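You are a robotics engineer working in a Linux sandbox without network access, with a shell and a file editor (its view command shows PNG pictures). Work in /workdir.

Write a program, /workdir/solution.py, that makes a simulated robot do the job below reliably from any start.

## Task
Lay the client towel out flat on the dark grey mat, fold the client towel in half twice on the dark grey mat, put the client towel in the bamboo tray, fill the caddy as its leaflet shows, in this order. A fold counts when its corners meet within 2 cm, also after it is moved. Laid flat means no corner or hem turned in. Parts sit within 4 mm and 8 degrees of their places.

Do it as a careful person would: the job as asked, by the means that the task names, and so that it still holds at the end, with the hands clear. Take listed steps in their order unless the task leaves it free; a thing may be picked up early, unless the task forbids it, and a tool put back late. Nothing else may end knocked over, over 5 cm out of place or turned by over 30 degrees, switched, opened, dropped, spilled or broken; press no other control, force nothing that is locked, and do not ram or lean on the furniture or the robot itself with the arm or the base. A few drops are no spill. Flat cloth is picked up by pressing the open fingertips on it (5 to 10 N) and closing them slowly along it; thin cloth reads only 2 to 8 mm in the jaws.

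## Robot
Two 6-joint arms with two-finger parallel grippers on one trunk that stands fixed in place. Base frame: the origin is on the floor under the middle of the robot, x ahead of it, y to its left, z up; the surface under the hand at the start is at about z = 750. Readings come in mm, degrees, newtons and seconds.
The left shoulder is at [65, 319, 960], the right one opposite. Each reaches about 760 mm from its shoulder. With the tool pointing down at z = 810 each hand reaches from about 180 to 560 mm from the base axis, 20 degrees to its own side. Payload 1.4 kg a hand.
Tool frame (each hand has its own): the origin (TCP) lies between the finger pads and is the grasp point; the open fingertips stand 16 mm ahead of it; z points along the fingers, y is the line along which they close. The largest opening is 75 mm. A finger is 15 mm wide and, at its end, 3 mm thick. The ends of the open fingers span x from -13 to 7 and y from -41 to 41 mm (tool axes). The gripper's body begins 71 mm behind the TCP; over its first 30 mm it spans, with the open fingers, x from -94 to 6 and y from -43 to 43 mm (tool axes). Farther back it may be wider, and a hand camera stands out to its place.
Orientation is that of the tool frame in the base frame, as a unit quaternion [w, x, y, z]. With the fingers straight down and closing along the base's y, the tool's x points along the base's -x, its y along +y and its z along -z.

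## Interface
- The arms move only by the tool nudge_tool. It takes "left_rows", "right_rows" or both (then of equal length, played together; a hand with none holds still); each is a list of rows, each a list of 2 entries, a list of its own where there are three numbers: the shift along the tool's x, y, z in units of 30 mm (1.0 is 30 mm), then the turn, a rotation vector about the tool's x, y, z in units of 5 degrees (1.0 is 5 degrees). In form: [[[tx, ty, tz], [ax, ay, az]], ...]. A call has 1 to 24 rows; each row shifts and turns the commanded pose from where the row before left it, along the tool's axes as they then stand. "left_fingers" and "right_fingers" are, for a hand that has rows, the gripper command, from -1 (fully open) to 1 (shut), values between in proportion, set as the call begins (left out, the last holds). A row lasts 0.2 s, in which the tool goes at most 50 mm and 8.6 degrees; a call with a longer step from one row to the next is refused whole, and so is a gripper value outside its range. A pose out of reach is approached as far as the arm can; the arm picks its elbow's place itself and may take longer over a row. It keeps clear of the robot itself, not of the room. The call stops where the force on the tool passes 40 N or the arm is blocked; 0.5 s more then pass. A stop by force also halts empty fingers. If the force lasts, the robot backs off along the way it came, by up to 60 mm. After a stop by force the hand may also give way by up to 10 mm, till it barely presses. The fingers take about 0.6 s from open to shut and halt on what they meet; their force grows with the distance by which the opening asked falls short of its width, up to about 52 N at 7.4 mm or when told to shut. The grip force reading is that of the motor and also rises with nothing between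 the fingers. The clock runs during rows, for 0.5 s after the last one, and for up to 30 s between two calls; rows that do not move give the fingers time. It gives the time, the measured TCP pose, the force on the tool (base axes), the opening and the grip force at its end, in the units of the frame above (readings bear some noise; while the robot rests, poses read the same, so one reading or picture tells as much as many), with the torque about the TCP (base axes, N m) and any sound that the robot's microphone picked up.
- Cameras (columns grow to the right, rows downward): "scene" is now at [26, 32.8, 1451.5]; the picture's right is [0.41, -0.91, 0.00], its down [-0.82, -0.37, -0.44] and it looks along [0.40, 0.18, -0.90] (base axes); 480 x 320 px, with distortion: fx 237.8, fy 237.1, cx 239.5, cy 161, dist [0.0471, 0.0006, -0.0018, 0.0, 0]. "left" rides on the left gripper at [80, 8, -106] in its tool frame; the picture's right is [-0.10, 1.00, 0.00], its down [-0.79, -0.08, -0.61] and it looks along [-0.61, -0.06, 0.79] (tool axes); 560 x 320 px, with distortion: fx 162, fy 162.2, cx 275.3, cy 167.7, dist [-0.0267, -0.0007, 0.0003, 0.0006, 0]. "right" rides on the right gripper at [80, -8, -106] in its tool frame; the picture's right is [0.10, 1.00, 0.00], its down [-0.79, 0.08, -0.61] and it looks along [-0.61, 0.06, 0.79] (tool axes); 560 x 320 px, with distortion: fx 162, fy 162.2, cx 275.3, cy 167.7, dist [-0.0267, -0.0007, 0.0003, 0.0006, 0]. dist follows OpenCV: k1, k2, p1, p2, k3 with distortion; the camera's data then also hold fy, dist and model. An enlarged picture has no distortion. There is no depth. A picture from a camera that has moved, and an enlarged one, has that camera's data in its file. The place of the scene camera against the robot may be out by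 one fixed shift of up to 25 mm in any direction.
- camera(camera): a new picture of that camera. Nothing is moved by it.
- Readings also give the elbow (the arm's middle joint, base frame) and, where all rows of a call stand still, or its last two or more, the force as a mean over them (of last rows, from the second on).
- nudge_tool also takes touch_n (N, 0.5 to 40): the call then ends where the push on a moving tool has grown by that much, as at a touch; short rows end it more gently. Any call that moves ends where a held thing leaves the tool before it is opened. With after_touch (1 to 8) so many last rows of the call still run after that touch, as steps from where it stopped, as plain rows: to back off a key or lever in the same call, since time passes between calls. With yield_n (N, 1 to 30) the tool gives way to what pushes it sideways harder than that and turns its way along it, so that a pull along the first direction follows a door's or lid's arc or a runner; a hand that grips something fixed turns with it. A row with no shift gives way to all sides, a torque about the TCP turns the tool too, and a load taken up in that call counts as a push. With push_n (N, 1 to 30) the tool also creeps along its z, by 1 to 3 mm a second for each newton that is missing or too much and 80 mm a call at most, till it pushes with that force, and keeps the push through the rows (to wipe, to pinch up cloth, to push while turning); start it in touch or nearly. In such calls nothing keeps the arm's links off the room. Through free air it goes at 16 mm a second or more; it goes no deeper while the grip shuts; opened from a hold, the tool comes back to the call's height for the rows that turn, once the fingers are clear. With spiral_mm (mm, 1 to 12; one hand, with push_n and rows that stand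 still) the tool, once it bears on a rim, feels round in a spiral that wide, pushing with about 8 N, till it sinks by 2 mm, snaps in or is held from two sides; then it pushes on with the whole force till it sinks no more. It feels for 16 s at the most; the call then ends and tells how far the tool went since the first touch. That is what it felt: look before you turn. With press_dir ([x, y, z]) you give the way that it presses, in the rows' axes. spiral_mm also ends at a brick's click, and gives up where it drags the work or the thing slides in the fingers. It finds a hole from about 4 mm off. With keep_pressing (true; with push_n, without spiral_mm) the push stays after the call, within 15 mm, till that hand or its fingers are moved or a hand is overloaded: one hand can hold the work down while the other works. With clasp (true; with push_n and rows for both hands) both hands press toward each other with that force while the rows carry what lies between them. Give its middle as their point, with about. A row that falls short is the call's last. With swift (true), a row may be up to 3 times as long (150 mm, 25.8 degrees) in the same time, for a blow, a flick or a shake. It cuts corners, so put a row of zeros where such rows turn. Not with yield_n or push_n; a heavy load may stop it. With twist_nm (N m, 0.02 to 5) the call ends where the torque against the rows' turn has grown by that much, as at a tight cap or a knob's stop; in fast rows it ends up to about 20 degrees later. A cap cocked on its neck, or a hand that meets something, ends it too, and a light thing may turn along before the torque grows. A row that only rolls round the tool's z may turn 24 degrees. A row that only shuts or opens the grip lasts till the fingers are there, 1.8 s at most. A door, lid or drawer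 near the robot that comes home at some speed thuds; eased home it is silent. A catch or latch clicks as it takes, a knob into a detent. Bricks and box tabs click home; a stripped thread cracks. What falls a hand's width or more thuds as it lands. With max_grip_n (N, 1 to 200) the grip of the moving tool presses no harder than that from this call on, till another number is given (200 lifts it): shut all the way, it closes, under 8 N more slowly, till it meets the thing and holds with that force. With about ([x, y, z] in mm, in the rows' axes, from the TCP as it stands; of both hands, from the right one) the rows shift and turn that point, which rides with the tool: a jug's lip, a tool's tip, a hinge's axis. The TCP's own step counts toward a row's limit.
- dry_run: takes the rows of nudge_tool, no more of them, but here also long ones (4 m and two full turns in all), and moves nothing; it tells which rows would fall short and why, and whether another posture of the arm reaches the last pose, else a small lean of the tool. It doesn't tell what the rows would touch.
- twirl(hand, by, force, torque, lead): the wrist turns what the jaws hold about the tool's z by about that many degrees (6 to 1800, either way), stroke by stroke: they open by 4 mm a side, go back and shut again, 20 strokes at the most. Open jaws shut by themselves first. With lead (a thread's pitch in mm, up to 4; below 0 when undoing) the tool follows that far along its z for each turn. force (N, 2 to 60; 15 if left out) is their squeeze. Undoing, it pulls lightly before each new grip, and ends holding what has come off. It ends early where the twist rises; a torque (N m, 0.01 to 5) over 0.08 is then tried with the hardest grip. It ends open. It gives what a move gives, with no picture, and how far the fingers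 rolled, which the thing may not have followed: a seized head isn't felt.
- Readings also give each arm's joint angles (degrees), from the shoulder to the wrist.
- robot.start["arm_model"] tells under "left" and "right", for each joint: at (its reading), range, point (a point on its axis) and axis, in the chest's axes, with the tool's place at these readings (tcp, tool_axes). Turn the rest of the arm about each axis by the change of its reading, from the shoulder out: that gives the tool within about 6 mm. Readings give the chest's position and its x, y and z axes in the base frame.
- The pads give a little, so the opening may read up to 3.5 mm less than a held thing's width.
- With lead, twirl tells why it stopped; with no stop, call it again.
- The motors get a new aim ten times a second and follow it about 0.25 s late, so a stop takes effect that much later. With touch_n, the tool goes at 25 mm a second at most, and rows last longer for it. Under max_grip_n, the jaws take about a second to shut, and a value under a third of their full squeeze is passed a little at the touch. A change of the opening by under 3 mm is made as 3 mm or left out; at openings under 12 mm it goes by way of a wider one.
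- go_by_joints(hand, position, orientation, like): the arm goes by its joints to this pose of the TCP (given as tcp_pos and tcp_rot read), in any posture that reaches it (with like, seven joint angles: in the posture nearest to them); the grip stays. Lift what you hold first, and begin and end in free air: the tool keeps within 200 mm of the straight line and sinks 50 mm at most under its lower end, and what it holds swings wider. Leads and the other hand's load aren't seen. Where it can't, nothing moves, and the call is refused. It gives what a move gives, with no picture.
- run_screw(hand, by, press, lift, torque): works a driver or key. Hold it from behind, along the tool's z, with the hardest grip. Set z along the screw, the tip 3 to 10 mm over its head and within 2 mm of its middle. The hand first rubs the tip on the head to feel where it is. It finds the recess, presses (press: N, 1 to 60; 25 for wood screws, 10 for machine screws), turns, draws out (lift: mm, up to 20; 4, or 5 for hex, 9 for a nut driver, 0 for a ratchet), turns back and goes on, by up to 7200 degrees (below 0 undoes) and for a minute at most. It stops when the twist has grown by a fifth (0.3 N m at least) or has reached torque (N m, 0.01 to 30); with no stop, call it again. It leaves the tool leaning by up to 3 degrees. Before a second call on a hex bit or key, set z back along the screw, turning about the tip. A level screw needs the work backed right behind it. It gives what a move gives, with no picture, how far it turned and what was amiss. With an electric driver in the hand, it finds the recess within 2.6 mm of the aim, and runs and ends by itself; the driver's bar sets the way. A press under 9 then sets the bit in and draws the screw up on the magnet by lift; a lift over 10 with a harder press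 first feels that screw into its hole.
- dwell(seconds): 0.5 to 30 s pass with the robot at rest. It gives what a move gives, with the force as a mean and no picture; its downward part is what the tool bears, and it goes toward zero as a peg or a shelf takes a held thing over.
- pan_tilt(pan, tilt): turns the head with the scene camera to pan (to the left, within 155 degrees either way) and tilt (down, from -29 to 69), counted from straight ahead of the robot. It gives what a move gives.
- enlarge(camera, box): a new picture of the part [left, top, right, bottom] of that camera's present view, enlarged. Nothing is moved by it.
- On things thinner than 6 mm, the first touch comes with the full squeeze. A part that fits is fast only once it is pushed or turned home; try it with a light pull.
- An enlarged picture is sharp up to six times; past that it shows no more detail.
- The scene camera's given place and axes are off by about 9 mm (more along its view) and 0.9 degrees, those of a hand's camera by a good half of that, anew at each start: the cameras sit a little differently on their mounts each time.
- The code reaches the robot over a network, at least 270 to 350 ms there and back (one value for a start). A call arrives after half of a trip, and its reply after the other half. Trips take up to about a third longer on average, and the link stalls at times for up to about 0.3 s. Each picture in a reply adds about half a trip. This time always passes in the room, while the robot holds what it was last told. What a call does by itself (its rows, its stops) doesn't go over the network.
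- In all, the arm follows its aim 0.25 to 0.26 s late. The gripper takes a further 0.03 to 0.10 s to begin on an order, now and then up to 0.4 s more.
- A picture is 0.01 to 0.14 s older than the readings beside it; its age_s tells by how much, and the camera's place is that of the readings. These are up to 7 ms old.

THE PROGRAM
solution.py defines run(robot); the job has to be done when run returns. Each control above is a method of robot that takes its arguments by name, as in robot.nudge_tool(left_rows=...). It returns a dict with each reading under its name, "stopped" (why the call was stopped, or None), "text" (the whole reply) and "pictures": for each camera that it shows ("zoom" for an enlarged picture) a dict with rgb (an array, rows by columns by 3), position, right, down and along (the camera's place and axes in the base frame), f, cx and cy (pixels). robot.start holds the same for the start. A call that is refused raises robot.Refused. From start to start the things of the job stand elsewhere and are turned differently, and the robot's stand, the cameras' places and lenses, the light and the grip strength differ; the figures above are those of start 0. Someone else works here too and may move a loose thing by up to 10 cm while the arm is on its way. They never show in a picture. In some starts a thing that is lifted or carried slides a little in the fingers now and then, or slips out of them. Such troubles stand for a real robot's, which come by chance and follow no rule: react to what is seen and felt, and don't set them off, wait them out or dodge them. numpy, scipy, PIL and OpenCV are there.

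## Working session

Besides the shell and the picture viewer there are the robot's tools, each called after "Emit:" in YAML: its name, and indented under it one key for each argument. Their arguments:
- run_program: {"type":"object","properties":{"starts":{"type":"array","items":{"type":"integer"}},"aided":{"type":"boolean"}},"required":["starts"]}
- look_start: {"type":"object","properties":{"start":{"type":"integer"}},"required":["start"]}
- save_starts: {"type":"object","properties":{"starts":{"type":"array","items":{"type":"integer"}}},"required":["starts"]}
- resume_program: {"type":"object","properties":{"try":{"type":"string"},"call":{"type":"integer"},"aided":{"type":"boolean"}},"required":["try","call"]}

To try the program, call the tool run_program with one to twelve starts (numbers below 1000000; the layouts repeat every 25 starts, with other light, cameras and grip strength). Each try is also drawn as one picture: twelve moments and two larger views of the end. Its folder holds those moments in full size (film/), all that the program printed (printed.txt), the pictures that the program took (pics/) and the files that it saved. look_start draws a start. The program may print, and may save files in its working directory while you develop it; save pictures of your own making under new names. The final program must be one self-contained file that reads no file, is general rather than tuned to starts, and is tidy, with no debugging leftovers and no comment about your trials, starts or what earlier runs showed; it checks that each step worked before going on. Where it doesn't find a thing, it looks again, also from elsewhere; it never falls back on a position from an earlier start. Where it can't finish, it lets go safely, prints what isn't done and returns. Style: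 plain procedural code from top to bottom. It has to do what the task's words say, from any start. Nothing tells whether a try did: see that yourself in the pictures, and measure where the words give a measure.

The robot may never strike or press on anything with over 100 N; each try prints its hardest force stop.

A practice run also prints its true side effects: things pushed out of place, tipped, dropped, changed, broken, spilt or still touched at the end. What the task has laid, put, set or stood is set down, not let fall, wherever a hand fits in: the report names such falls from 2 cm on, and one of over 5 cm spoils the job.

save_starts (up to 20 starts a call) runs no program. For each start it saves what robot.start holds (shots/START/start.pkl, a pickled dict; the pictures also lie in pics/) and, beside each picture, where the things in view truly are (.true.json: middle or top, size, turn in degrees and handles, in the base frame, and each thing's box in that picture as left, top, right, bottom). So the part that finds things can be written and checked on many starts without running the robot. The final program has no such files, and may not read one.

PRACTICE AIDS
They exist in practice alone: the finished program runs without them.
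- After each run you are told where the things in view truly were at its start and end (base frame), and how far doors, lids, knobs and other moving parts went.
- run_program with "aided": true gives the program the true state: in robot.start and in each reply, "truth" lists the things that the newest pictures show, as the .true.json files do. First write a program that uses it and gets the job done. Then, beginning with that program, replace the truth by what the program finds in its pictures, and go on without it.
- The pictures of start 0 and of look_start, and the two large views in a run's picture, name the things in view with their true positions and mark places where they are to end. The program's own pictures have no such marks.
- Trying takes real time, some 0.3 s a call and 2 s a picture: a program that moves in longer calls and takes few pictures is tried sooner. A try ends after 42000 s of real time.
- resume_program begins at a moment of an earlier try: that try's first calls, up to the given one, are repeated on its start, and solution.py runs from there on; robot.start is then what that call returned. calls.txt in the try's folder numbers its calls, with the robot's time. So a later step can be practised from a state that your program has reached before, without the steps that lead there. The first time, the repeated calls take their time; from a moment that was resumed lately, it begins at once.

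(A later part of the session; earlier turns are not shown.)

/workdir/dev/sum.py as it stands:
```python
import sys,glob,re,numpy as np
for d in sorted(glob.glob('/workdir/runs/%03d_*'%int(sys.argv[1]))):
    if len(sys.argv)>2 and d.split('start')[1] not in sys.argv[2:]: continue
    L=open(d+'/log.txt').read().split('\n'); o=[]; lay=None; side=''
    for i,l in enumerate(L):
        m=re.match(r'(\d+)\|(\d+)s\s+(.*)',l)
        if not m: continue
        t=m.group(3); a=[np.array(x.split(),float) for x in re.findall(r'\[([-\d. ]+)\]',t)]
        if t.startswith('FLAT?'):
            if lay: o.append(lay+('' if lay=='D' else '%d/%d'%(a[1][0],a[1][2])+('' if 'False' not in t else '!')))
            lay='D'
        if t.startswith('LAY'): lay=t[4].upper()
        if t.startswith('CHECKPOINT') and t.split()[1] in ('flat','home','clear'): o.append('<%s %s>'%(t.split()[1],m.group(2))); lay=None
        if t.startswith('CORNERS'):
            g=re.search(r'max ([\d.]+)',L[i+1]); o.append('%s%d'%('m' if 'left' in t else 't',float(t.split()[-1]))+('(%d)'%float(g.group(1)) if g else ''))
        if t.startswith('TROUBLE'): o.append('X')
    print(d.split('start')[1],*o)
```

Emit:
run_program:
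  starts: [150,151,152,153,154,156,158,159,160,161,166,174]
  aided: true

```text
start 150: the program ran to its end; ended at 1520 s after 819 calls; force stops 0; side effects: none; picture: runs/084_start150/film.png
truly, at the start (base frame, mm): client towel middle [377.0, 177.0, 774.0], its own corners [[275.0, 150.0, 753.0], [400.0, 201.0, 753.0], [509.0, 234.0, 753.0], [272.0, 138.0, 753.0]], 22% lying open; dark grey mat top [380.0, 250.0, 750.0], turned -90.0 degrees; bamboo tray top [395.0, -98.0, 754.0], turned -110.0 degrees; manicure caddy middle [445.0, 593.0, 770.0], turned -92.0 degrees; base coat bottle middle [262.0, 658.0, 797.0], turned 111.0 degrees; cherry polish bottle middle [396.0, 388.0, 789.0], turned 161.0 degrees; top coat bottle middle [210.0, 575.0, 797.0], turned -2.0 degrees; nail prep bottle middle [337.0, 662.0, 797.0], turned -92.0 degrees; small oil bottle middle [247.0, 441.0, 764.0], turned 179.0 degrees; hand cream tube middle [203.0, 621.0, 800.0], turned 87.0 degrees; nail dusting brush middle [205.0, 758.0, 765.0], turned -3.0 degrees; bamboo tray middle [395.0, -98.0, 760.0], turned -110.0 degrees; caddy board middle [345.0, 596.0, 754.0], turned -92.0 degrees
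truly, at the end (base frame, mm): client towel middle [397.0, -80.0, 767.0], its own corners [[512.0, -45.0, 773.0], [501.0, -52.0, 757.0], [503.0, -44.0, 760.0], [504.0, -44.0, 766.0]], 26% lying open; dark grey mat top [380.0, 250.0, 750.0], turned -90.0 degrees; bamboo tray top [354.0, -83.0, 754.0], turned -109.0 degrees; manicure caddy middle [445.0, 593.0, 770.0], turned -92.0 degrees; base coat bottle middle [471.0, 662.0, 803.0], turned 91.0 degrees; cherry polish bottle middle [469.0, 614.0, 803.0], turned -160.0 degrees; top coat bottle middle [469.0, 570.0, 803.0], turned -32.0 degrees; nail prep bottle middle [467.0, 523.0, 803.0], turned -71.0 degrees; small oil bottle middle [422.0, 644.0, 803.0], turned 24.0 degrees; hand cream tube middle [421.0, 594.0, 806.0], turned 87.0 degrees; nail dusting brush middle [419.0, 544.0, 802.0], turned -169.0 degrees; bamboo tray middle [354.0, -83.0, 760.0], turned -109.0 degrees; caddy board middle [345.0, 596.0, 754.0], turned -92.0 degrees
The job is done.

start 151: the program ran to its end; ended at 2054 s after 1045 calls; force stops 0; side effects: none; picture: runs/084_start151/film.png
truly, at the start (base frame, mm): client towel middle [330.0, 220.0, 779.0], its own corners [[244.0, 164.0, 753.0], [350.0, 249.0, 753.0], [447.0, 294.0, 753.0], [231.0, 186.0, 778.0]], 19% lying open; dark grey mat top [380.0, 250.0, 750.0], turned -90.0 degrees; bamboo tray top [374.0, -22.0, 754.0], turned -83.0 degrees; manicure caddy middle [504.0, 531.0, 770.0], turned 98.0 degrees; base coat bottle middle [237.0, 513.0, 797.0], turned -139.0 degrees; cherry polish bottle middle [340.0, 447.0, 764.0], turned 1.0 degrees; top coat bottle middle [315.0, 669.0, 797.0], turned -155.0 degrees; nail prep bottle middle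 [373.0, 688.0, 797.0], turned -40.0 degrees; small oil bottle middle [391.0, 607.0, 797.0], turned 10.0 degrees; hand cream tube middle [476.0, 748.0, 764.0], turned 175.0 degrees; nail dusting brush middle [223.0, 581.0, 796.0], turned 89.0 degrees; bamboo tray middle [374.0, -22.0, 760.0], turned -83.0 degrees; caddy board middle [373.0, 593.0, 754.0], turned -91.0 degrees
truly, at the end (base frame, mm): client towel middle [370.0, -16.0, 766.0], its own corners [[443.0, 69.0, 775.0], [443.0, 68.0, 757.0], [443.0, 76.0, 762.0], [453.0, 72.0, 768.0]], 27% lying open; dark grey mat top [380.0, 250.0, 750.0], turned -90.0 degrees; bamboo tray top [366.0, -26.0, 754.0], turned -80.0 degrees; manicure caddy middle [504.0, 531.0, 770.0], turned 98.0 degrees; base coat bottle middle [489.0, 460.0, 803.0], turned -148.0 degrees; cherry polish bottle middle [485.0, 504.0, 803.0], turned 81.0 degrees; top coat bottle middle [477.0, 550.0, 803.0], turned -135.0 degrees; nail prep bottle middle [470.0, 597.0, 803.0], turned -19.0 degrees; small oil bottle middle [535.0, 484.0, 803.0], turned 29.0 degrees; hand cream tube middle [528.0, 535.0, 806.0], turned -104.0 degrees; nail dusting brush middle [521.0, 585.0, 802.0], turned 49.0 degrees; bamboo tray middle [366.0, -26.0, 760.0], turned -80.0 degrees; caddy board middle [373.0, 594.0, 754.0], turned -91.0 degrees
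Trouble: a move was stopped: stopped in row 4 (left hand): the held thing left the tool; the commanded pose is now the measured one
Trouble: a move was stopped: stopped in row 6 (left hand): the held thing left the tool; the commanded pose is now the measured one
The job is done.

start 152: the program ran to its end; ended at 1649 s after 891 calls; force stops 0; side effects: none; picture: runs/084_start152/film.png
truly, at the start (base frame, mm): client towel middle [301.0, 206.0, 777.0], its own corners [[217.0, 144.0, 753.0], [318.0, 232.0, 753.0], [426.0, 284.0, 753.0], [196.0, 161.0, 789.0]], 18% lying open; dark grey mat top [380.0, 250.0, 750.0], turned -90.0 degrees; bamboo tray top [343.0, -44.0, 754.0], turned -68.0 degrees; manicure caddy middle [478.0, 656.0, 770.0], turned 115.0 degrees; base coat bottle middle [214.0, 502.0, 797.0], turned -3.0 degrees; cherry polish bottle middle [376.0, 439.0, 764.0], turned -178.0 degrees; top coat bottle middle [304.0, 450.0, 764.0], turned 179.0 degrees; nail prep bottle middle [279.0, 636.0, 797.0], turned 87.0 degrees; small oil bottle middle [355.0, 544.0, 797.0], turned -83.0 degrees; hand cream tube middle [200.0, 583.0, 800.0], turned -15.0 degrees; nail dusting brush middle [293.0, 692.0, 796.0], turned -105.0 degrees; bamboo tray middle [343.0, -44.0, 760.0], turned -68.0 degrees; caddy board middle [355.0, 600.0, 754.0], turned -90.0 degrees
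truly, at the end (base frame, mm): client towel middle [355.0, -9.0, 766.0], its own corners [[413.0, 91.0, 772.0], [409.0, 95.0, 763.0], [411.0, 89.0, 757.0], [415.0, 89.0, 777.0]], 26% lying open; dark grey mat top [380.0, 250.0, 750.0], turned -90.0 degrees; bamboo tray top [336.0, -48.0, 754.0], turned -65.0 degrees; manicure caddy middle [478.0, 656.0, 770.0], turned 115.0 degrees; base coat bottle middle [486.0, 583.0, 803.0], turned -54.0 degrees; cherry polish bottle middle [468.0, 625.0, 803.0], turned -37.0 degrees; top coat bottle middle [447.0, 668.0, 803.0], turned 57.0 degrees; nail prep bottle middle [427.0, 709.0, 803.0], turned 57.0 degrees; small oil bottle middle [521.0, 620.0, 803.0], turned -55.0 degrees; hand cream tube middle [500.0, 666.0, 806.0], turned -57.0 degrees; nail dusting brush middle [478.0, 712.0, 802.0], turned -155.0 degrees; caddy board middle [355.0, 600.0, 754.0], turned -90.0 degrees; bamboo tray middle [336.0, -48.0, 760.0], turned -65.0 degrees
Trouble: the gripper's body would meet the table
The job is done.

start 153: the program ran to its end; ended at 2905 s after 1352 calls; force stops 0; side effects: towel tray was pushed out of place; picture: runs/084_start153/film.png
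truly, at the start (base frame, mm): client towel middle [380.0, 206.0, 779.0], its own corners [[274.0, 199.0, 753.0], [409.0, 216.0, 753.0], [523.0, 185.0, 757.0], [282.0, 225.0, 776.0]], 18% lying open; dark grey mat top [380.0, 300.0, 750.0], turned -90.0 degrees; bamboo tray top [389.0, -30.0, 754.0], turned -74.0 degrees; manicure caddy middle [467.0, 676.0, 770.0], turned -7.0 degrees; base coat bottle middle [225.0, 639.0, 797.0], turned -178.0 degrees; cherry polish bottle middle [230.0, 710.0, 797.0], turned 80.0 degrees; top coat bottle middle [495.0, 565.0, 797.0], turned 56.0 degrees; nail prep bottle middle [276.0, 674.0, 797.0], turned 4.0 degrees; small oil bottle middle [335.0, 741.0, 797.0], turned -8.0 degrees; hand cream tube middle [223.0, 583.0, 800.0], turned 49.0 degrees; nail dusting brush middle [451.0, 509.0, 765.0], turned 9.0 degrees; bamboo tray middle [389.0, -30.0, 760.0], turned -74.0 degrees; caddy board middle [347.0, 648.0, 754.0], turned -88.0 degrees
truly, at the end (base frame, mm): client towel middle [370.0, 180.0, 757.0], its own corners [[322.0, 421.0, 755.0], [467.0, 102.0, 753.0], [308.0, -63.0, 754.0], [496.0, 264.0, 753.0]], 56% lying open; dark grey mat top [380.0, 300.0, 750.0], turned -90.0 degrees; bamboo tray top [380.0, -215.0, 754.0], turned -4.0 degrees; manicure caddy middle [467.0, 676.0, 770.0], turned -7.0 degrees; base coat bottle middle [225.0, 639.0, 797.0], turned -178.0 degrees; cherry polish bottle middle [230.0, 710.0, 797.0], turned 80.0 degrees; top coat bottle middle [495.0, 565.0, 797.0], turned 56.0 degrees; nail prep bottle middle [276.0, 674.0, 797.0], turned 4.0 degrees; small oil bottle middle [335.0, 741.0, 797.0], turned -8.0 degrees; hand cream tube middle [223.0, 583.0, 800.0], turned 49.0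 degrees; nail dusting brush middle [315.0, 609.0, 796.0], turned -168.0 degrees; bamboo tray middle [380.0, -215.0, 760.0], turned -4.0 degrees; caddy board middle [347.0, 648.0, 754.0], turned -88.0 degrees
Trouble: the fold came out crooked
Trouble: the towel's corners are 26 mm apart
Trouble: the right hand has no hold on the towel
Trouble: the left hand has no room at the towel
Trouble: the left hand has no room at the towel
Trouble: the left hand has no room at the towel
Trouble: the left hand has no hold on the towel

start 154: the program ran to its end; ended at 2308 s after 1209 calls; force stops 0; side effects: none; picture: runs/084_start154/film.png
truly, at the start (base frame, mm): client towel middle [319.0, 228.0, 779.0], its own corners [[242.0, 159.0, 753.0], [334.0, 259.0, 753.0], [432.0, 321.0, 753.0], [228.0, 172.0, 777.0]], 18% lying open; dark grey mat top [380.0, 250.0, 750.0], turned -90.0 degrees; bamboo tray top [374.0, -112.0, 754.0], turned -88.0 degrees; manicure caddy middle [493.0, 626.0, 770.0], turned -67.0 degrees; base coat bottle middle [222.0, 637.0, 797.0], turned 147.0 degrees; cherry polish bottle middle [213.0, 505.0, 797.0], turned -81.0 degrees; top coat bottle middle [290.0, 663.0, 797.0], turned -84.0 degrees; nail prep bottle middle [373.0, 437.0, 764.0], turned 2.0 degrees; small oil bottle middle [286.0, 446.0, 764.0], turned -177.0 degrees; hand cream tube middle [281.0, 611.0, 800.0], turned 135.0 degrees; nail dusting brush middle [357.0, 659.0, 796.0], turned 129.0 degrees; bamboo tray middle [374.0, -112.0, 760.0], turned -88.0 degrees; caddy board middle [355.0, 600.0, 754.0], turned -90.0 degrees
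truly, at the end (base frame, mm): client towel middle [397.0, -91.0, 767.0], its own corners [[484.0, -4.0, 769.0], [480.0, -3.0, 763.0], [482.0, -17.0, 757.0], [476.0, -13.0, 776.0]], 26% lying open; dark grey mat top [380.0, 250.0, 750.0], turned -90.0 degrees; bamboo tray top [369.0, -112.0, 754.0], turned -85.0 degrees; manicure caddy middle [493.0, 626.0, 770.0], turned -67.0 degrees; base coat bottle middle [488.0, 698.0, 803.0], turned 132.0 degrees; cherry polish bottle middle [506.0, 656.0, 803.0], turned -127.0 degrees; top coat bottle middle [524.0, 613.0, 803.0], turned -94.0 degrees; nail prep bottle middle [542.0, 572.0, 803.0], turned 95.0 degrees; small oil bottle middle [452.0, 663.0, 803.0], turned 15.0 degrees; hand cream tube middle [471.0, 616.0, 806.0], turned 165.0 degrees; nail dusting brush middle [491.0, 571.0, 802.0], turned 108.0 degrees; bamboo tray middle [369.0, -112.0, 760.0], turned -85.0 degrees; caddy board middle [355.0, 600.0, 754.0], turned -90.0 degrees
Trouble: a move was stopped: stopped in row 5 (left hand): the held thing left the tool; the commanded pose is now the measured one
The job is done.

start 156: the program ran to its end; ended at 1921 s after 1013 calls; force stops 0; side effects: none; picture: runs/084_start156/film.png
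truly, at the start (base frame, mm): client towel middle [346.0, 183.0, 778.0], its own corners [[265.0, 123.0, 753.0], [366.0, 211.0, 753.0], [467.0, 256.0, 753.0], [254.0, 138.0, 772.0]], 18% lying open; dark grey mat top [380.0, 250.0, 750.0], turned -90.0 degrees; bamboo tray top [316.0, -20.0, 754.0], turned -91.0 degrees; manicure caddy middle [458.0, 583.0, 770.0], turned -90.0 degrees; base coat bottle middle [248.0, 661.0, 797.0], turned -70.0 degrees; cherry polish bottle middle [301.0, 739.0, 764.0], turned -179.0 degrees; top coat bottle middle [304.0, 535.0, 797.0], turned 19.0 degrees; nail prep bottle middle [361.0, 665.0, 797.0], turned 158.0 degrees; small oil bottle middle [202.0, 504.0, 797.0], turned 48.0 degrees; hand cream tube middle [370.0, 526.0, 800.0], turned 1.0 degrees; nail dusting brush middle [348.0, 582.0, 796.0], turned -90.0 degrees; bamboo tray middle [316.0, -20.0, 760.0], turned -91.0 degrees; caddy board middle [358.0, 582.0, 754.0], turned -90.0 degrees
truly, at the end (base frame, mm): client towel middle [342.0, -6.0, 767.0], its own corners [[431.0, 60.0, 776.0], [438.0, 53.0, 757.0], [435.0, 64.0, 763.0], [439.0, 61.0, 773.0]], 26% lying open; dark grey mat top [380.0, 250.0, 750.0], turned -90.0 degrees; bamboo tray top [311.0, -21.0, 754.0], turned -89.0 degrees; manicure caddy middle [459.0, 583.0, 770.0], turned -90.0 degrees; base coat bottle middle [481.0, 652.0, 803.0], turned -99.0 degrees; cherry polish bottle middle [483.0, 606.0, 803.0], turned -161.0 degrees; top coat bottle middle [483.0, 562.0, 803.0], turned 29.0 degrees; nail prep bottle middle [482.0, 516.0, 803.0], turned 168.0 degrees; small oil bottle middle [434.0, 634.0, 803.0], turned 29.0 degrees; hand cream tube middle [434.0, 583.0, 806.0], turned 15.0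 degrees; nail dusting brush middle [435.0, 534.0, 802.0], turned -109.0 degrees; caddy board middle [359.0, 583.0, 754.0], turned -90.0 degrees; bamboo tray middle [311.0, -21.0, 760.0], turned -89.0 degrees
The job is done.

start 158: the program ran to its end; ended at 1643 s after 896 calls; force stops 0; side effects: none; picture: runs/084_start158/film.png
truly, at the start (base frame, mm): client towel middle [295.0, 214.0, 779.0], its own corners [[227.0, 134.0, 753.0], [308.0, 243.0, 753.0], [414.0, 310.0, 753.0], [214.0, 134.0, 781.0]], 20% lying open; dark grey mat top [380.0, 250.0, 750.0], turned -90.0 degrees; bamboo tray top [394.0, 2.0, 754.0], turned -70.0 degrees; manicure caddy middle [498.0, 623.0, 770.0], turned 103.0 degrees; base coat bottle middle [205.0, 758.0, 764.0], turned -180.0 degrees; cherry polish bottle middle [332.0, 683.0, 797.0], turned 128.0 degrees; top coat bottle middle [388.0, 570.0, 797.0], turned -9.0 degrees; nail prep bottle middle [200.0, 591.0, 797.0], turned 81.0 degrees; small oil bottle middle [281.0, 583.0, 797.0], turned 21.0 degrees; hand cream tube middle [283.0, 525.0, 800.0], turned -65.0 degrees; nail dusting brush middle [368.0, 464.0, 765.0], turned 175.0 degrees; bamboo tray middle [394.0, 2.0, 760.0], turned -70.0 degrees; caddy board middle [350.0, 602.0, 754.0], turned -90.0 degrees
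truly, at the end (base frame, mm): client towel middle [406.0, 31.0, 766.0], its own corners [[465.0, 128.0, 774.0], [471.0, 122.0, 757.0], [468.0, 132.0, 761.0], [469.0, 131.0, 768.0]], 26% lying open; dark grey mat top [380.0, 250.0, 750.0], turned -90.0 degrees; bamboo tray top [382.0, -2.0, 754.0], turned -69.0 degrees; manicure caddy middle [499.0, 623.0, 770.0], turned 103.0 degrees; base coat bottle middle [490.0, 551.0, 803.0], turned -109.0 degrees; cherry polish bottle middle [481.0, 596.0, 803.0], turned 138.0 degrees; top coat bottle middle [471.0, 641.0, 803.0], turned 31.0 degrees; nail prep bottle middle [461.0, 685.0, 803.0], turned 91.0 degrees; small oil bottle middle [533.0, 580.0, 803.0], turned 30.0 degrees; hand cream tube middle [522.0, 627.0, 806.0], turned -95.0 degrees; nail dusting brush middle [512.0, 676.0, 802.0], turned -151.0 degrees; caddy board middle [350.0, 602.0, 754.0], turned -90.0 degrees; bamboo tray middle [382.0, -2.0, 760.0], turned -69.0 degrees
Trouble: the fingers did not get hold of the base coat
The job is done.

start 159: the program ran to its end; ended at 1224 s after 647 calls; force stops 0; side effects: none; picture: runs/084_start159/film.png
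truly, at the start (base frame, mm): client towel middle [300.0, 162.0, 778.0], its own corners [[223.0, 94.0, 753.0], [318.0, 191.0, 753.0], [424.0, 236.0, 753.0], [208.0, 112.0, 773.0]], 18% lying open; dark grey mat top [380.0, 150.0, 750.0], turned -90.0 degrees; bamboo tray top [333.0, -106.0, 754.0], turned -94.0 degrees; manicure caddy middle [488.0, 493.0, 770.0], turned -94.0 degrees; base coat bottle middle [348.0, 523.0, 797.0], turned 9.0 degrees; cherry polish bottle middle [383.0, 418.0, 797.0], turned -44.0 degrees; top coat bottle middle [337.0, 591.0, 797.0], turned 151.0 degrees; nail prep bottle middle [389.0, 588.0, 797.0], turned 160.0 degrees; small oil bottle middle [270.0, 578.0, 797.0], turned 111.0 degrees; hand cream tube middle [313.0, 426.0, 800.0], turned 48.0 degrees; nail dusting brush middle [241.0, 522.0, 796.0], turned 92.0 degrees; bamboo tray middle [333.0, -106.0, 760.0], turned -94.0 degrees; caddy board middle [388.0, 501.0, 754.0], turned -94.0 degrees
truly, at the end (base frame, mm): client towel middle [355.0, -94.0, 766.0], its own corners [[454.0, -24.0, 771.0], [449.0, -20.0, 763.0], [450.0, -28.0, 757.0], [445.0, -28.0, 776.0]], 26% lying open; dark grey mat top [380.0, 150.0, 750.0], turned -90.0 degrees; bamboo tray top [328.0, -106.0, 754.0], turned -92.0 degrees; manicure caddy middle [488.0, 493.0, 770.0], turned -94.0 degrees; base coat bottle middle [518.0, 560.0, 803.0], turned 9.0 degrees; cherry polish bottle middle [514.0, 515.0, 803.0], turned -4.0 degrees; top coat bottle middle [510.0, 468.0, 803.0], turned 170.0 degrees; nail prep bottle middle [507.0, 423.0, 803.0], turned 180.0 degrees; small oil bottle middle [467.0, 546.0, 803.0], turned 131.0 degrees; hand cream tube middle [464.0, 494.0, 806.0], turned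 68.0 degrees; nail dusting brush middle [459.0, 445.0, 802.0], turned 71.0 degrees; bamboo tray middle [328.0, -106.0, 760.0], turned -92.0 degrees; caddy board middle [388.0, 501.0, 754.0], turned -94.0 degrees
The job is done.

start 160: the program ran to its end; ended at 2060 s after 1073 calls; force stops 0; side effects: none; picture: runs/084_start160/film.png
truly, at the start (base frame, mm): client towel middle [309.0, 183.0, 777.0], its own corners [[229.0, 120.0, 753.0], [328.0, 210.0, 753.0], [427.0, 261.0, 753.0], [213.0, 136.0, 775.0]], 17% lying open; dark grey mat top [380.0, 250.0, 750.0], turned -90.0 degrees; bamboo tray top [398.0, -73.0, 754.0], turned -110.0 degrees; manicure caddy middle [461.0, 533.0, 770.0], turned 87.0 degrees; base coat bottle middle [217.0, 643.0, 797.0], turned 117.0 degrees; cherry polish bottle middle [458.0, 716.0, 764.0], turned -9.0 degrees; top coat bottle middle [214.0, 496.0, 797.0], turned -59.0 degrees; nail prep bottle middle [261.0, 566.0, 797.0], turned -73.0 degrees; small oil bottle middle [307.0, 670.0, 797.0], turned -111.0 degrees; hand cream tube middle [204.0, 586.0, 800.0], turned 97.0 degrees; nail dusting brush middle [361.0, 507.0, 796.0], turned -178.0 degrees; bamboo tray middle [398.0, -73.0, 760.0], turned -110.0 degrees; caddy board middle [359.0, 577.0, 754.0], turned -97.0 degrees
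truly, at the end (base frame, mm): client towel middle [428.0, -73.0, 766.0], its own corners [[531.0, -20.0, 770.0], [532.0, -60.0, 757.0], [537.0, -25.0, 757.0], [543.0, -21.0, 761.0]], 28% lying open; dark grey mat top [380.0, 250.0, 750.0], turned -90.0 degrees; bamboo tray top [397.0, -81.0, 754.0], turned -108.0 degrees; manicure caddy middle [461.0, 533.0, 770.0], turned 87.0 degrees; base coat bottle middle [434.0, 464.0, 803.0], turned 77.0 degrees; cherry polish bottle middle [436.0, 511.0, 803.0], turned 38.0 degrees; top coat bottle middle [439.0, 556.0, 803.0], turned -89.0 degrees; nail prep bottle middle [440.0, 603.0, 803.0], turned -73.0 degrees; small oil bottle middle [483.0, 481.0, 803.0], turned -110.0 degrees; hand cream tube middle [484.0, 532.0, 806.0], turned 97.0 degrees; nail dusting brush middle [488.0, 581.0, 802.0], turned 163.0 degrees; bamboo tray middle [397.0, -81.0, 760.0], turned -108.0 degrees; caddy board middle [359.0, 577.0, 754.0], turned -97.0 degrees
Trouble: the towel's top layer could not be pinched
The job is done.

start 161: the program ran to its end; ended at 2900 s after 1454 calls; force stops 0; side effects: mc cream is still touched; picture: runs/084_start161/film.png
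truly, at the start (base frame, mm): client towel middle [336.0, 267.0, 773.0], its own corners [[235.0, 224.0, 753.0], [353.0, 299.0, 753.0], [475.0, 340.0, 753.0], [238.0, 235.0, 786.0]], 25% lying open; dark grey mat top [380.0, 300.0, 750.0], turned -90.0 degrees; bamboo tray top [380.0, -50.0, 754.0], turned -101.0 degrees; manicure caddy middle [470.0, 637.0, 770.0], turned 109.0 degrees; base coat bottle middle [207.0, 730.0, 797.0], turned -1.0 degrees; cherry polish bottle middle [318.0, 572.0, 797.0], turned -24.0 degrees; top coat bottle middle [244.0, 645.0, 797.0], turned 171.0 degrees; nail prep bottle middle [287.0, 755.0, 797.0], turned 123.0 degrees; small oil bottle middle [329.0, 659.0, 797.0], turned -130.0 degrees; hand cream tube middle [268.0, 699.0, 800.0], turned 28.0 degrees; nail dusting brush middle [360.0, 739.0, 796.0], turned -169.0 degrees; bamboo tray middle [380.0, -50.0, 760.0], turned -101.0 degrees; caddy board middle [376.0, 678.0, 754.0], turned -81.0 degrees
truly, at the end (base frame, mm): client towel middle [402.0, -32.0, 766.0], its own corners [[499.0, 25.0, 775.0], [505.0, 17.0, 757.0], [507.0, 27.0, 762.0], [507.0, 26.0, 768.0]], 26% lying open; dark grey mat top [380.0, 300.0, 750.0], turned -90.0 degrees; bamboo tray top [368.0, -51.0, 754.0], turned -99.0 degrees; manicure caddy middle [470.0, 637.0, 770.0], turned 109.0 degrees; base coat bottle middle [469.0, 564.0, 803.0], turned -40.0 degrees; cherry polish bottle middle [455.0, 606.0, 803.0], turned 4.0 degrees; top coat bottle middle [439.0, 652.0, 803.0], turned -168.0 degrees; nail prep bottle middle [424.0, 695.0, 803.0], turned 70.0 degrees; small oil bottle middle [329.0, 659.0, 797.0], turned -130.0 degrees; hand cream tube middle [492.0, 644.0, 827.0], turned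 38.0 degrees; nail dusting brush middle [476.0, 691.0, 802.0], turned 152.0 degrees; caddy board middle [376.0, 678.0, 754.0], turned -81.0 degrees; caddy leaflet middle [704.0, 652.0, 883.0], turned -81.0 degrees; bamboo tray middle [368.0, -51.0, 760.0], turned -99.0 degrees
Trouble: a move was stopped: stopped in row 1 (right hand): the held thing left the tool; the commanded pose is now the measured one
Trouble: the towel's corners are 23 mm apart
Trouble: the right hand has no room at the towel

start 166: the program ran to its end; ended at 570 s after 305 calls; force stops 0; side effects: towel tray was pushed out of place; picture: runs/084_start166/film.png
truly, at the start (base frame, mm): client towel middle [380.0, 159.0, 779.0], its own corners [[286.0, 103.0, 753.0], [385.0, 152.0, 753.0], [509.0, 235.0, 753.0], [283.0, 111.0, 766.0]], 19% lying open; dark grey mat top [380.0, 250.0, 750.0], turned -90.0 degrees; bamboo tray top [371.0, -17.0, 754.0], turned -76.0 degrees; manicure caddy middle [473.0, 507.0, 770.0], turned 89.0 degrees; base coat bottle middle [194.0, 558.0, 797.0], turned 87.0 degrees; cherry polish bottle middle [388.0, 601.0, 797.0], turned 92.0 degrees; top coat bottle middle [355.0, 540.0, 797.0], turned 99.0 degrees; nail prep bottle middle [423.0, 745.0, 764.0], turned -3.0 degrees; small oil bottle middle [296.0, 759.0, 764.0], turned 176.0 degrees; hand cream tube middle [224.0, 611.0, 800.0], turned -25.0 degrees; nail dusting brush middle [278.0, 500.0, 796.0], turned -116.0 degrees; bamboo tray middle [371.0, -17.0, 760.0], turned -76.0 degrees; caddy board middle [355.0, 594.0, 754.0], turned -94.0 degrees
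truly, at the end (base frame, mm): client towel middle [417.0, 294.0, 771.0], its own corners [[396.0, 262.0, 753.0], [364.0, 402.0, 757.0], [388.0, 421.0, 754.0], [337.0, 328.0, 768.0]], 23% lying open; dark grey mat top [380.0, 250.0, 750.0], turned -90.0 degrees; manicure caddy middle [473.0, 507.0, 770.0], turned 89.0 degrees; base coat bottle middle [194.0, 558.0, 797.0], turned 87.0 degrees; cherry polish bottle middle [388.0, 601.0, 797.0], turned 92.0 degrees; top coat bottle middle [355.0, 540.0, 797.0], turned 99.0 degrees; nail prep bottle middle [423.0, 745.0, 764.0], turned -3.0 degrees; small oil bottle middle [296.0, 759.0, 764.0], turned 176.0 degrees; hand cream tube middle [224.0, 611.0, 800.0], turned -25.0 degrees; nail dusting brush middle [278.0, 500.0, 796.0], turned -116.0 degrees; caddy board middle [355.0, 594.0, 754.0], turned -94.0 degrees; bamboo tray middle [379.0, -243.0, 760.0], turned -3.0 degrees
Trouble: the right hand has no hold on the towel
Trouble: an arm cannot follow its way
Trouble: a call was refused: it found no way there; nothing moved
Trouble: a call was refused: it found no way there; nothing moved
Trouble: a call was refused: it found no way there; nothing moved
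Trouble: a call was refused: it found no way there; nothing moved
Trouble: a call was refused: it found no way there; nothing moved
Trouble: a call was refused: it found no way there; nothing moved
Giving up: the towel is not folded in the tray and the caddy is not filled.

start 174: the program ran to its end; ended at 2902 s after 1505 calls; force stops 0; side effects: none; picture: runs/084_start174/film.png
truly, at the start (base frame, mm): client towel middle [314.0, 157.0, 778.0], its own corners [[212.0, 141.0, 753.0], [344.0, 170.0, 753.0], [458.0, 152.0, 753.0], [212.0, 168.0, 776.0]], 18% lying open; dark grey mat top [380.0, 250.0, 750.0], turned -90.0 degrees; bamboo tray top [395.0, -49.0, 754.0], turned -111.0 degrees; manicure caddy middle [465.0, 530.0, 770.0], turned 95.0 degrees; base coat bottle middle [206.0, 594.0, 797.0], turned 112.0 degrees; cherry polish bottle middle [282.0, 506.0, 797.0], turned -106.0 degrees; top coat bottle middle [297.0, 653.0, 797.0], turned -169.0 degrees; nail prep bottle middle [478.0, 679.0, 797.0], turned -172.0 degrees; small oil bottle middle [205.0, 541.0, 797.0], turned 40.0 degrees; hand cream tube middle [229.0, 659.0, 800.0], turned -34.0 degrees; nail dusting brush middle [400.0, 738.0, 765.0], turned -179.0 degrees; bamboo tray middle [395.0, -49.0, 760.0], turned -111.0 degrees; caddy board middle [357.0, 599.0, 754.0], turned -88.0 degrees
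truly, at the end (base frame, mm): client towel middle [415.0, -29.0, 766.0], its own corners [[525.0, 10.0, 757.0], [523.0, 1.0, 775.0], [531.0, 6.0, 769.0], [528.0, 12.0, 763.0]], 26% lying open; dark grey mat top [380.0, 250.0, 750.0], turned -90.0 degrees; bamboo tray top [380.0, -46.0, 754.0], turned -108.0 degrees; manicure caddy middle [465.0, 530.0, 770.0], turned 95.0 degrees; base coat bottle middle [447.0, 459.0, 803.0], turned 63.0 degrees; cherry polish bottle middle [443.0, 504.0, 803.0], turned -76.0 degrees; top coat bottle middle [439.0, 551.0, 803.0], turned -158.0 degrees; nail prep bottle middle [436.0, 596.0, 803.0], turned -123.0 degrees; small oil bottle middle [494.0, 481.0, 803.0], turned 10.0 degrees; hand cream tube middle [616.0, 580.0, 763.0], turned -164.0 degrees; nail dusting brush middle [486.0, 582.0, 802.0], turned 110.0 degrees; caddy board middle [357.0, 599.0, 754.0], turned -88.0 degrees; bamboo tray middle [380.0, -46.0, 760.0], turned -108.0 degrees
Trouble: the towel's corners are 22 mm apart
Trouble: a move was stopped: stopped in row 3 (left hand): the held thing left the tool; the commanded pose is now the measured one
Trouble: a move was stopped: stopped in row 1 (left hand): the held thing left the tool; the commanded pose is now the measured one
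Trouble: the hand cream does not stand in its hole
Trouble: there is no room to grip the hand cream
Trouble: there is no room to grip the hand cream
Trouble: there is no room to grip the hand cream
```

```bash
cd /workdir; python3 dev/sum.py 84; for d in runs/084_*; do echo "== ${d#*start}"; grep -E "TROUBLE|Error|GAPS end|DONE" $d/log.txt | cut -c1-130; done
```

```text
150 <clear 254> D C255/182 H285/293 <flat 607> m13(14) t22(25) t46(26) t4(16) <home 994>
151 <clear 223> D C249/226! X H116/223! D C217/219! H299/258 C240/211! H295/298 <flat 1094> m16(16) m15(15) t12(12) <home 1379> X
152 X <clear 394> D C215/228! H288/281 <flat 746> m20(25) m16(14) t16(19) t12(13) t13(12) t11(11) <home 1150>
153 <clear 222> D C144/242! D C229/288! H294/269! C234/217 H268/237 C188/183 D C291/271 <flat 1264> X D C152/160 D C248/231! H294/296 <flat 1896> m22(26) m22(19) m20(20) m23(21) m26(23) X X D X C156/148! D C78/183! D C253/296! X C253/295! X C254/297! D X
154 <clear 295> D C251/242! H267/292 C254/257 H263/250 C198/208 H260/285 D C277/282 <flat 1296> m20(24) m14(14) t21(24) t5(13) <home 1661> X
156 <clear 125> D C254/275! H266/299 C224/264 H281/269 C237/226 H276/284 <flat 892> m37(39) m28(31) m16(17) t24(28) t17(21) t8(11) <home 1315>
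158 <clear 216> D C253/223 H292/289 <flat 577> m16(16) m11(13) t19(21) t18(22) t4(10) <home 977> X
159 <clear 124> D C264/281 H286/288 <flat 481> m18(22) m12(12) t21(24) t12(12) t11(11) <home 838>
160 <clear 120> D D C268/234! H235/284 C233/223 H268/236 C197/160! H277/290 <flat 994> m18(32) X m20(33) m12(33) t21(40) t11(39) <home 1475>
161 <clear 127> D C251/245 H288/292 <flat 464> m12(13) X D C187/258! D D C258/212 H288/288 <flat 1340> m24(28) m12(12) t27(28) t16(19) t13(14) t21(17) t23(19) X X D D C258/230! H287/296 <flat 2218> m13(14) t19(24) t7(11) <home 2507>
166 <clear 120> D C257/288! X H193/196! X X X X X X X
174 <clear 122> D C253/279 H289/287 <flat 470> m19(24) m22(21) m22(20) X D C121/171 D C209/125! D C283/226! H247/271 C280/294 <flat 1662> m23(27) m16(14) t19(22) t10(12) <home 1972> X X X X X X
== 150
819|1518s GAPS end [516. -46.] [2. 8.] [-8.  1.] [11.  7.] z [ 7. 10. 16. 23.] max 13.0
819|1518s DONE
== 151
245|529s TROUBLE a move was stopped: stopped in row 4 (left hand): the held thing left the tool; the commanded pose is now the mea
682|1476s TROUBLE a move was stopped: stopped in row 6 (left hand): the held thing left the tool; the commanded pose is now the me
1045|2051s GAPS end [455.  77.] [0. 8.] [10.  3.] [0. 1.] z [ 7. 12. 18. 25.] max 11.0
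1045|2051s DONE
== 152
95|189s TROUBLE the gripper's body would meet the table
891|1646s GAPS end [399.  90.] [-2.  6.] [-2.  2.] [4. 0.] z [ 7. 13. 22. 27.] max 8.0
891|1646s DONE
== 153
626|1342s TROUBLE the fold came out crooked
1029|2168s TROUBLE the towel's corners are 26 mm apart
1078|2292s TROUBLE the right hand has no hold on the towel
1090|2324s TROUBLE the left hand has no room at the towel
1275|2730s TROUBLE the left hand has no room at the towel
1277|2730s TROUBLE the left hand has no room at the towel
1343|2884s TROUBLE the left hand has no hold on the towel
    if S['reply']['time'] > DEV.get('stop', 1e9): raise RuntimeError('time is up')
RuntimeError: time is up
== 154
843|1787s TROUBLE a move was stopped: stopped in row 5 (left hand): the held thing left the tool; the commanded pose is now the me
1209|2305s GAPS end [482.  -5.] [-2. 14.] [8. 9.] [-6.  4.] z [ 7. 13. 19. 26.] max 14.0
1209|2305s DONE
== 156
1013|1919s GAPS end [426.  80.] [-3. 11.] [8. 1.] [-7.  7.] z [ 7. 13. 23. 26.] max 11.0
1013|1919s DONE
== 158
522|1057s TROUBLE the fingers did not get hold of the base coat
896|1640s GAPS end [444. 134.] [-3. 10.] [4. 3.] [-6.  6.] z [ 7. 11. 18. 24.] max 10.0
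896|1640s DONE
== 159
647|1220s GAPS end [477. -33.] [-1.  8.] [9. 4.] [-5.  0.] z [ 7. 13. 21. 26.] max 10.0
647|1220s DONE
== 160
597|1272s TROUBLE the towel's top layer could not be pinched
1073|2057s GAPS end [545. -48.] [ 6. 35.] [12. -1.] [-0. 40.] z [ 7.  7. 11. 20.] max 41.0
1073|2057s DONE
== 161
318|649s TROUBLE a move was stopped: stopped in row 1 (right hand): the held thing left the tool; the commanded pose is now the me
857|1780s TROUBLE the towel's corners are 23 mm apart
908|1899s TROUBLE the right hand has no room at the towel
    if S['reply']['time'] > DEV.get('stop', 1e9): raise RuntimeError('time is up')
RuntimeError: time is up
== 166
204|423s TROUBLE the right hand has no hold on the towel
261|525s TROUBLE an arm cannot follow its way
278|545s TROUBLE a call was refused: it found no way there; nothing moved
283|551s TROUBLE a call was refused: it found no way there; nothing moved
286|555s TROUBLE a call was refused: it found no way there; nothing moved
289|558s TROUBLE a call was refused: it found no way there; nothing moved
292|562s TROUBLE a call was refused: it found no way there; nothing moved
295|566s TROUBLE a call was refused: it found no way there; nothing moved
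== 174
379|758s TROUBLE the towel's corners are 22 mm apart
1165|2378s TROUBLE a move was stopped: stopped in row 3 (left hand): the held thing left the tool; the commanded pose is now the m
1221|2477s TROUBLE a move was stopped: stopped in row 1 (left hand): the held thing left the tool; the commanded pose is now the m
1302|2589s TROUBLE the hand cream does not stand in its hole
1434|2809s TROUBLE there is no room to grip the hand cream
1463|2846s TROUBLE there is no room to grip the hand cream
1492|2883s TROUBLE there is no room to grip the hand cream
    if S['reply']['time'] > DEV.get('stop', 1e9): raise RuntimeError('time is up')
RuntimeError: time is up
```

```bash
cd /workdir && awk -F'|' '$1>=240 && $1<=280' runs/084_start166/log.txt | grep -v "locate\|TOWEL" | cut -c1-330 | head -30; sed -n 246,251p runs/084_start166/calls.txt | cut -c1-200; grep -E "tray|again tray" runs/084_start150/log.txt | cut -c1-170
```

```text
240|499s SHORT ['right hand out of reach, approached as far as the arm can: row 1 (row 1: the arm would meet the other arm; short by 28.0 mm and 0.0 degrees)']
241|500s SHORT ['right hand out of reach, approached as far as the arm can: row 1 (row 1: the arm would meet the other arm; short by 29.0 mm and 0.0 degrees)']
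242|501s SHORT ['right hand out of reach, approached as far as the arm can: row 1 (row 1: the arm would meet the other arm; short by 27.0 mm and 0.0 degrees)']
243|502s SHORT ['right hand out of reach, approached as far as the arm can: row 1 (row 1: the arm would meet the other arm; short by 26.0 mm and 0.0 degrees)']
244|503s SHORT ['right hand out of reach, approached as far as the arm can: row 1 (row 1: the arm would meet the other arm; short by 27.0 mm and 0.0 degrees)']
245|504s SHORT ['right hand out of reach, approached as far as the arm can: row 1 (row 1: the arm would meet the other arm; short by 27.0 mm and 0.0 degrees)']
246|505s SHORT ['right hand out of reach, approached as far as the arm can: row 1 (row 1: the arm would meet the other arm; short by 28.0 mm and 0.0 degrees)']
247|506s SHORT ['right hand out of reach, approached as far as the arm can: row 1 (row 1: the arm would meet the other arm; short by 27.0 mm and 0.0 degrees)']
248|507s SHORT ['right hand out of reach, approached as far as the arm can: row 1 (row 1: the arm would meet the other arm; short by 26.0 mm and 0.0 degrees)']
249|508s SHORT ['right hand out of reach, approached as far as the arm can: row 1 (row 1: the arm would meet the other arm; short by 26.0 mm and 0.0 degrees)']
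251|515s SHORT ['left hand out of reach, approached as far as the arm can: row 6 (row 6: the arm would meet the other arm; short by 13.0 mm and 0.0 degrees)']
252|516s SHORT ['left hand out of reach, approached as far as the arm can: row 1 (row 1: the arm would meet the other arm; short by 15.0 mm and 0.0 degrees)']
253|517s SHORT ['left hand out of reach, approached as far as the arm can: row 1 (row 1: the arm would meet the other arm; short by 16.0 mm and 0.0 degrees)']
254|518s SHORT ['left hand out of reach, approached as far as the arm can: row 1 (row 1: the arm would meet the other arm; short by 16.0 mm and 0.0 degrees)']
255|519s SHORT ['left hand out of reach, approached as far as the arm can: row 1 (row 1: the arm would meet the other arm; short by 14.0 mm and 0.0 degrees)']
256|520s SHORT ['left hand out of reach, approached as far as the arm can: row 1 (row 1: the arm would meet the other arm; short by 15.0 mm and 0.0 degrees)']
257|521s SHORT ['left hand out of reach, approached as far as the arm can: row 1 (row 1: the arm would meet the other arm; short by 15.0 mm and 0.0 degrees)']
258|522s SHORT ['left hand out of reach, approached as far as the arm can: row 1 (row 1: the arm would meet the other arm; short by 15.0 mm and 0.0 degrees)']
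259|523s SHORT ['left hand out of reach, approached as far as the arm can: row 1 (row 1: the arm would meet the other arm; short by 16.0 mm and 0.0 degrees)']
260|524s SHORT ['left hand out of reach, approached as far as the arm can: row 1 (row 1: the arm would meet the other arm; short by 16.0 mm and 0.0 degrees)']
261|525s SHORT ['left hand out of reach, approached as far as the arm can: row 1 (row 1: the arm would meet the other arm; short by 15.0 mm and 0.0 degrees)']
261|525s TROUBLE an arm cannot follow its way
265|530s SHORT ['right hand out of reach, approached as far as the arm can: row 1 (row 1: the arm would meet the other arm; short by 7.0 mm and 0.0 degrees)']
266|531s SHORT ['right hand out of reach, approached as far as the arm can: row 1 (row 1: the arm would meet the other arm; short by 7.0 mm and 0.0 degrees)']
267|533s SHORT ['left hand out of reach, approached as far as the arm can: row 2 (row 2: the arm would meet the other arm; short by 13.0 mm and 0.0 degrees)']
268|534s SHORT ['left hand out of reach, approached as far as the arm can: row 1 (row 1: the arm would meet the other arm; short by 12.0 mm and 0.0 degrees)']
269|535s SHORT ['left hand out of reach, approached as far as the arm can: row 1 (row 1: the arm would meet the other arm; short by 15.0 mm and 0.0 degrees)']
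270|536s SHORT ['left hand out of reach, approached as far as the arm can: row 1 (row 1: the arm would meet the other arm; short by 14.0 mm and 0.0 degrees)']
271|538s SHORT ['left hand out of reach, approached as far as the arm can: row 4 (row 4: the arm would meet the other arm; short by 17.0 mm and 0.0 degrees)']
272|539s SHORT ['left hand out of reach, approached as far as the arm can: row 2 (row 2: the arm would meet the other arm; short by 6.0 mm and 0.0 degrees)']
246 504.7 s nudge_tool
247 505.7 s nudge_tool
248 506.7 s nudge_tool
249 507.7 s nudge_tool
250 513.3 s nudge_tool
251 515.3 s nudge_tool
9|11s scene [ 33.4   3.2 -22.6  -0.3   0.8   0.3   1.1 -26.2   0.2   2.8   7.6   1.1] {'mat': 187, 'caddy': 457, 'tray': 97}
128|257s again tray [409.8 -93.4 -19.9] [415.  -92.5 -19.9] 0.62
131|259s again tray [413.9 -92.1 -19.8] [415.  -95.  -19.8] 0.56
136|269s tray [412.8 -94.3 -18.6] [ 395. -235.   90.] 760.44 3.8
144|284s again tray [ 395. -235.   90.] [ 390.  -232.5   90. ] 0.55
360|758s again tray [ 391.2 -232.6   87.6] [ 392.5 -232.5   87.6] 0.56
389|817s TOWEL tray [[297, -139, 773], [311, -118, 757], [302, -118, 761], [302, -116, 767]] open 0.27 top 792.0 sides [25.  9.  2. 24.]
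389|817s FRAME tray [ 381.8 -215.9] [161.6 210.4] 3.15 [ 390.9 -232.2   88. ] -7.73
390|819s CHECKPOINT tray wall 2076
467|945s again tray [ 390.9 -232.2   88. ] [ 390. -215.   92.] 0.47
472|956s tray [ 391.2 -215.    88.2] [413.9 -92.1 -19.8] 758.92 3.6
480|970s again tray [413.9 -92.1 -19.8] [ 430.  -100.   -15.8] 0.56
486|981s tray [ 429.9 -100.3  -15.1] [413.9 -92.1 -19.8] 760.12 3.8
493|991s again tray [413.9 -92.1 -19.8] [430.  -97.5 -15.8] 0.44
```

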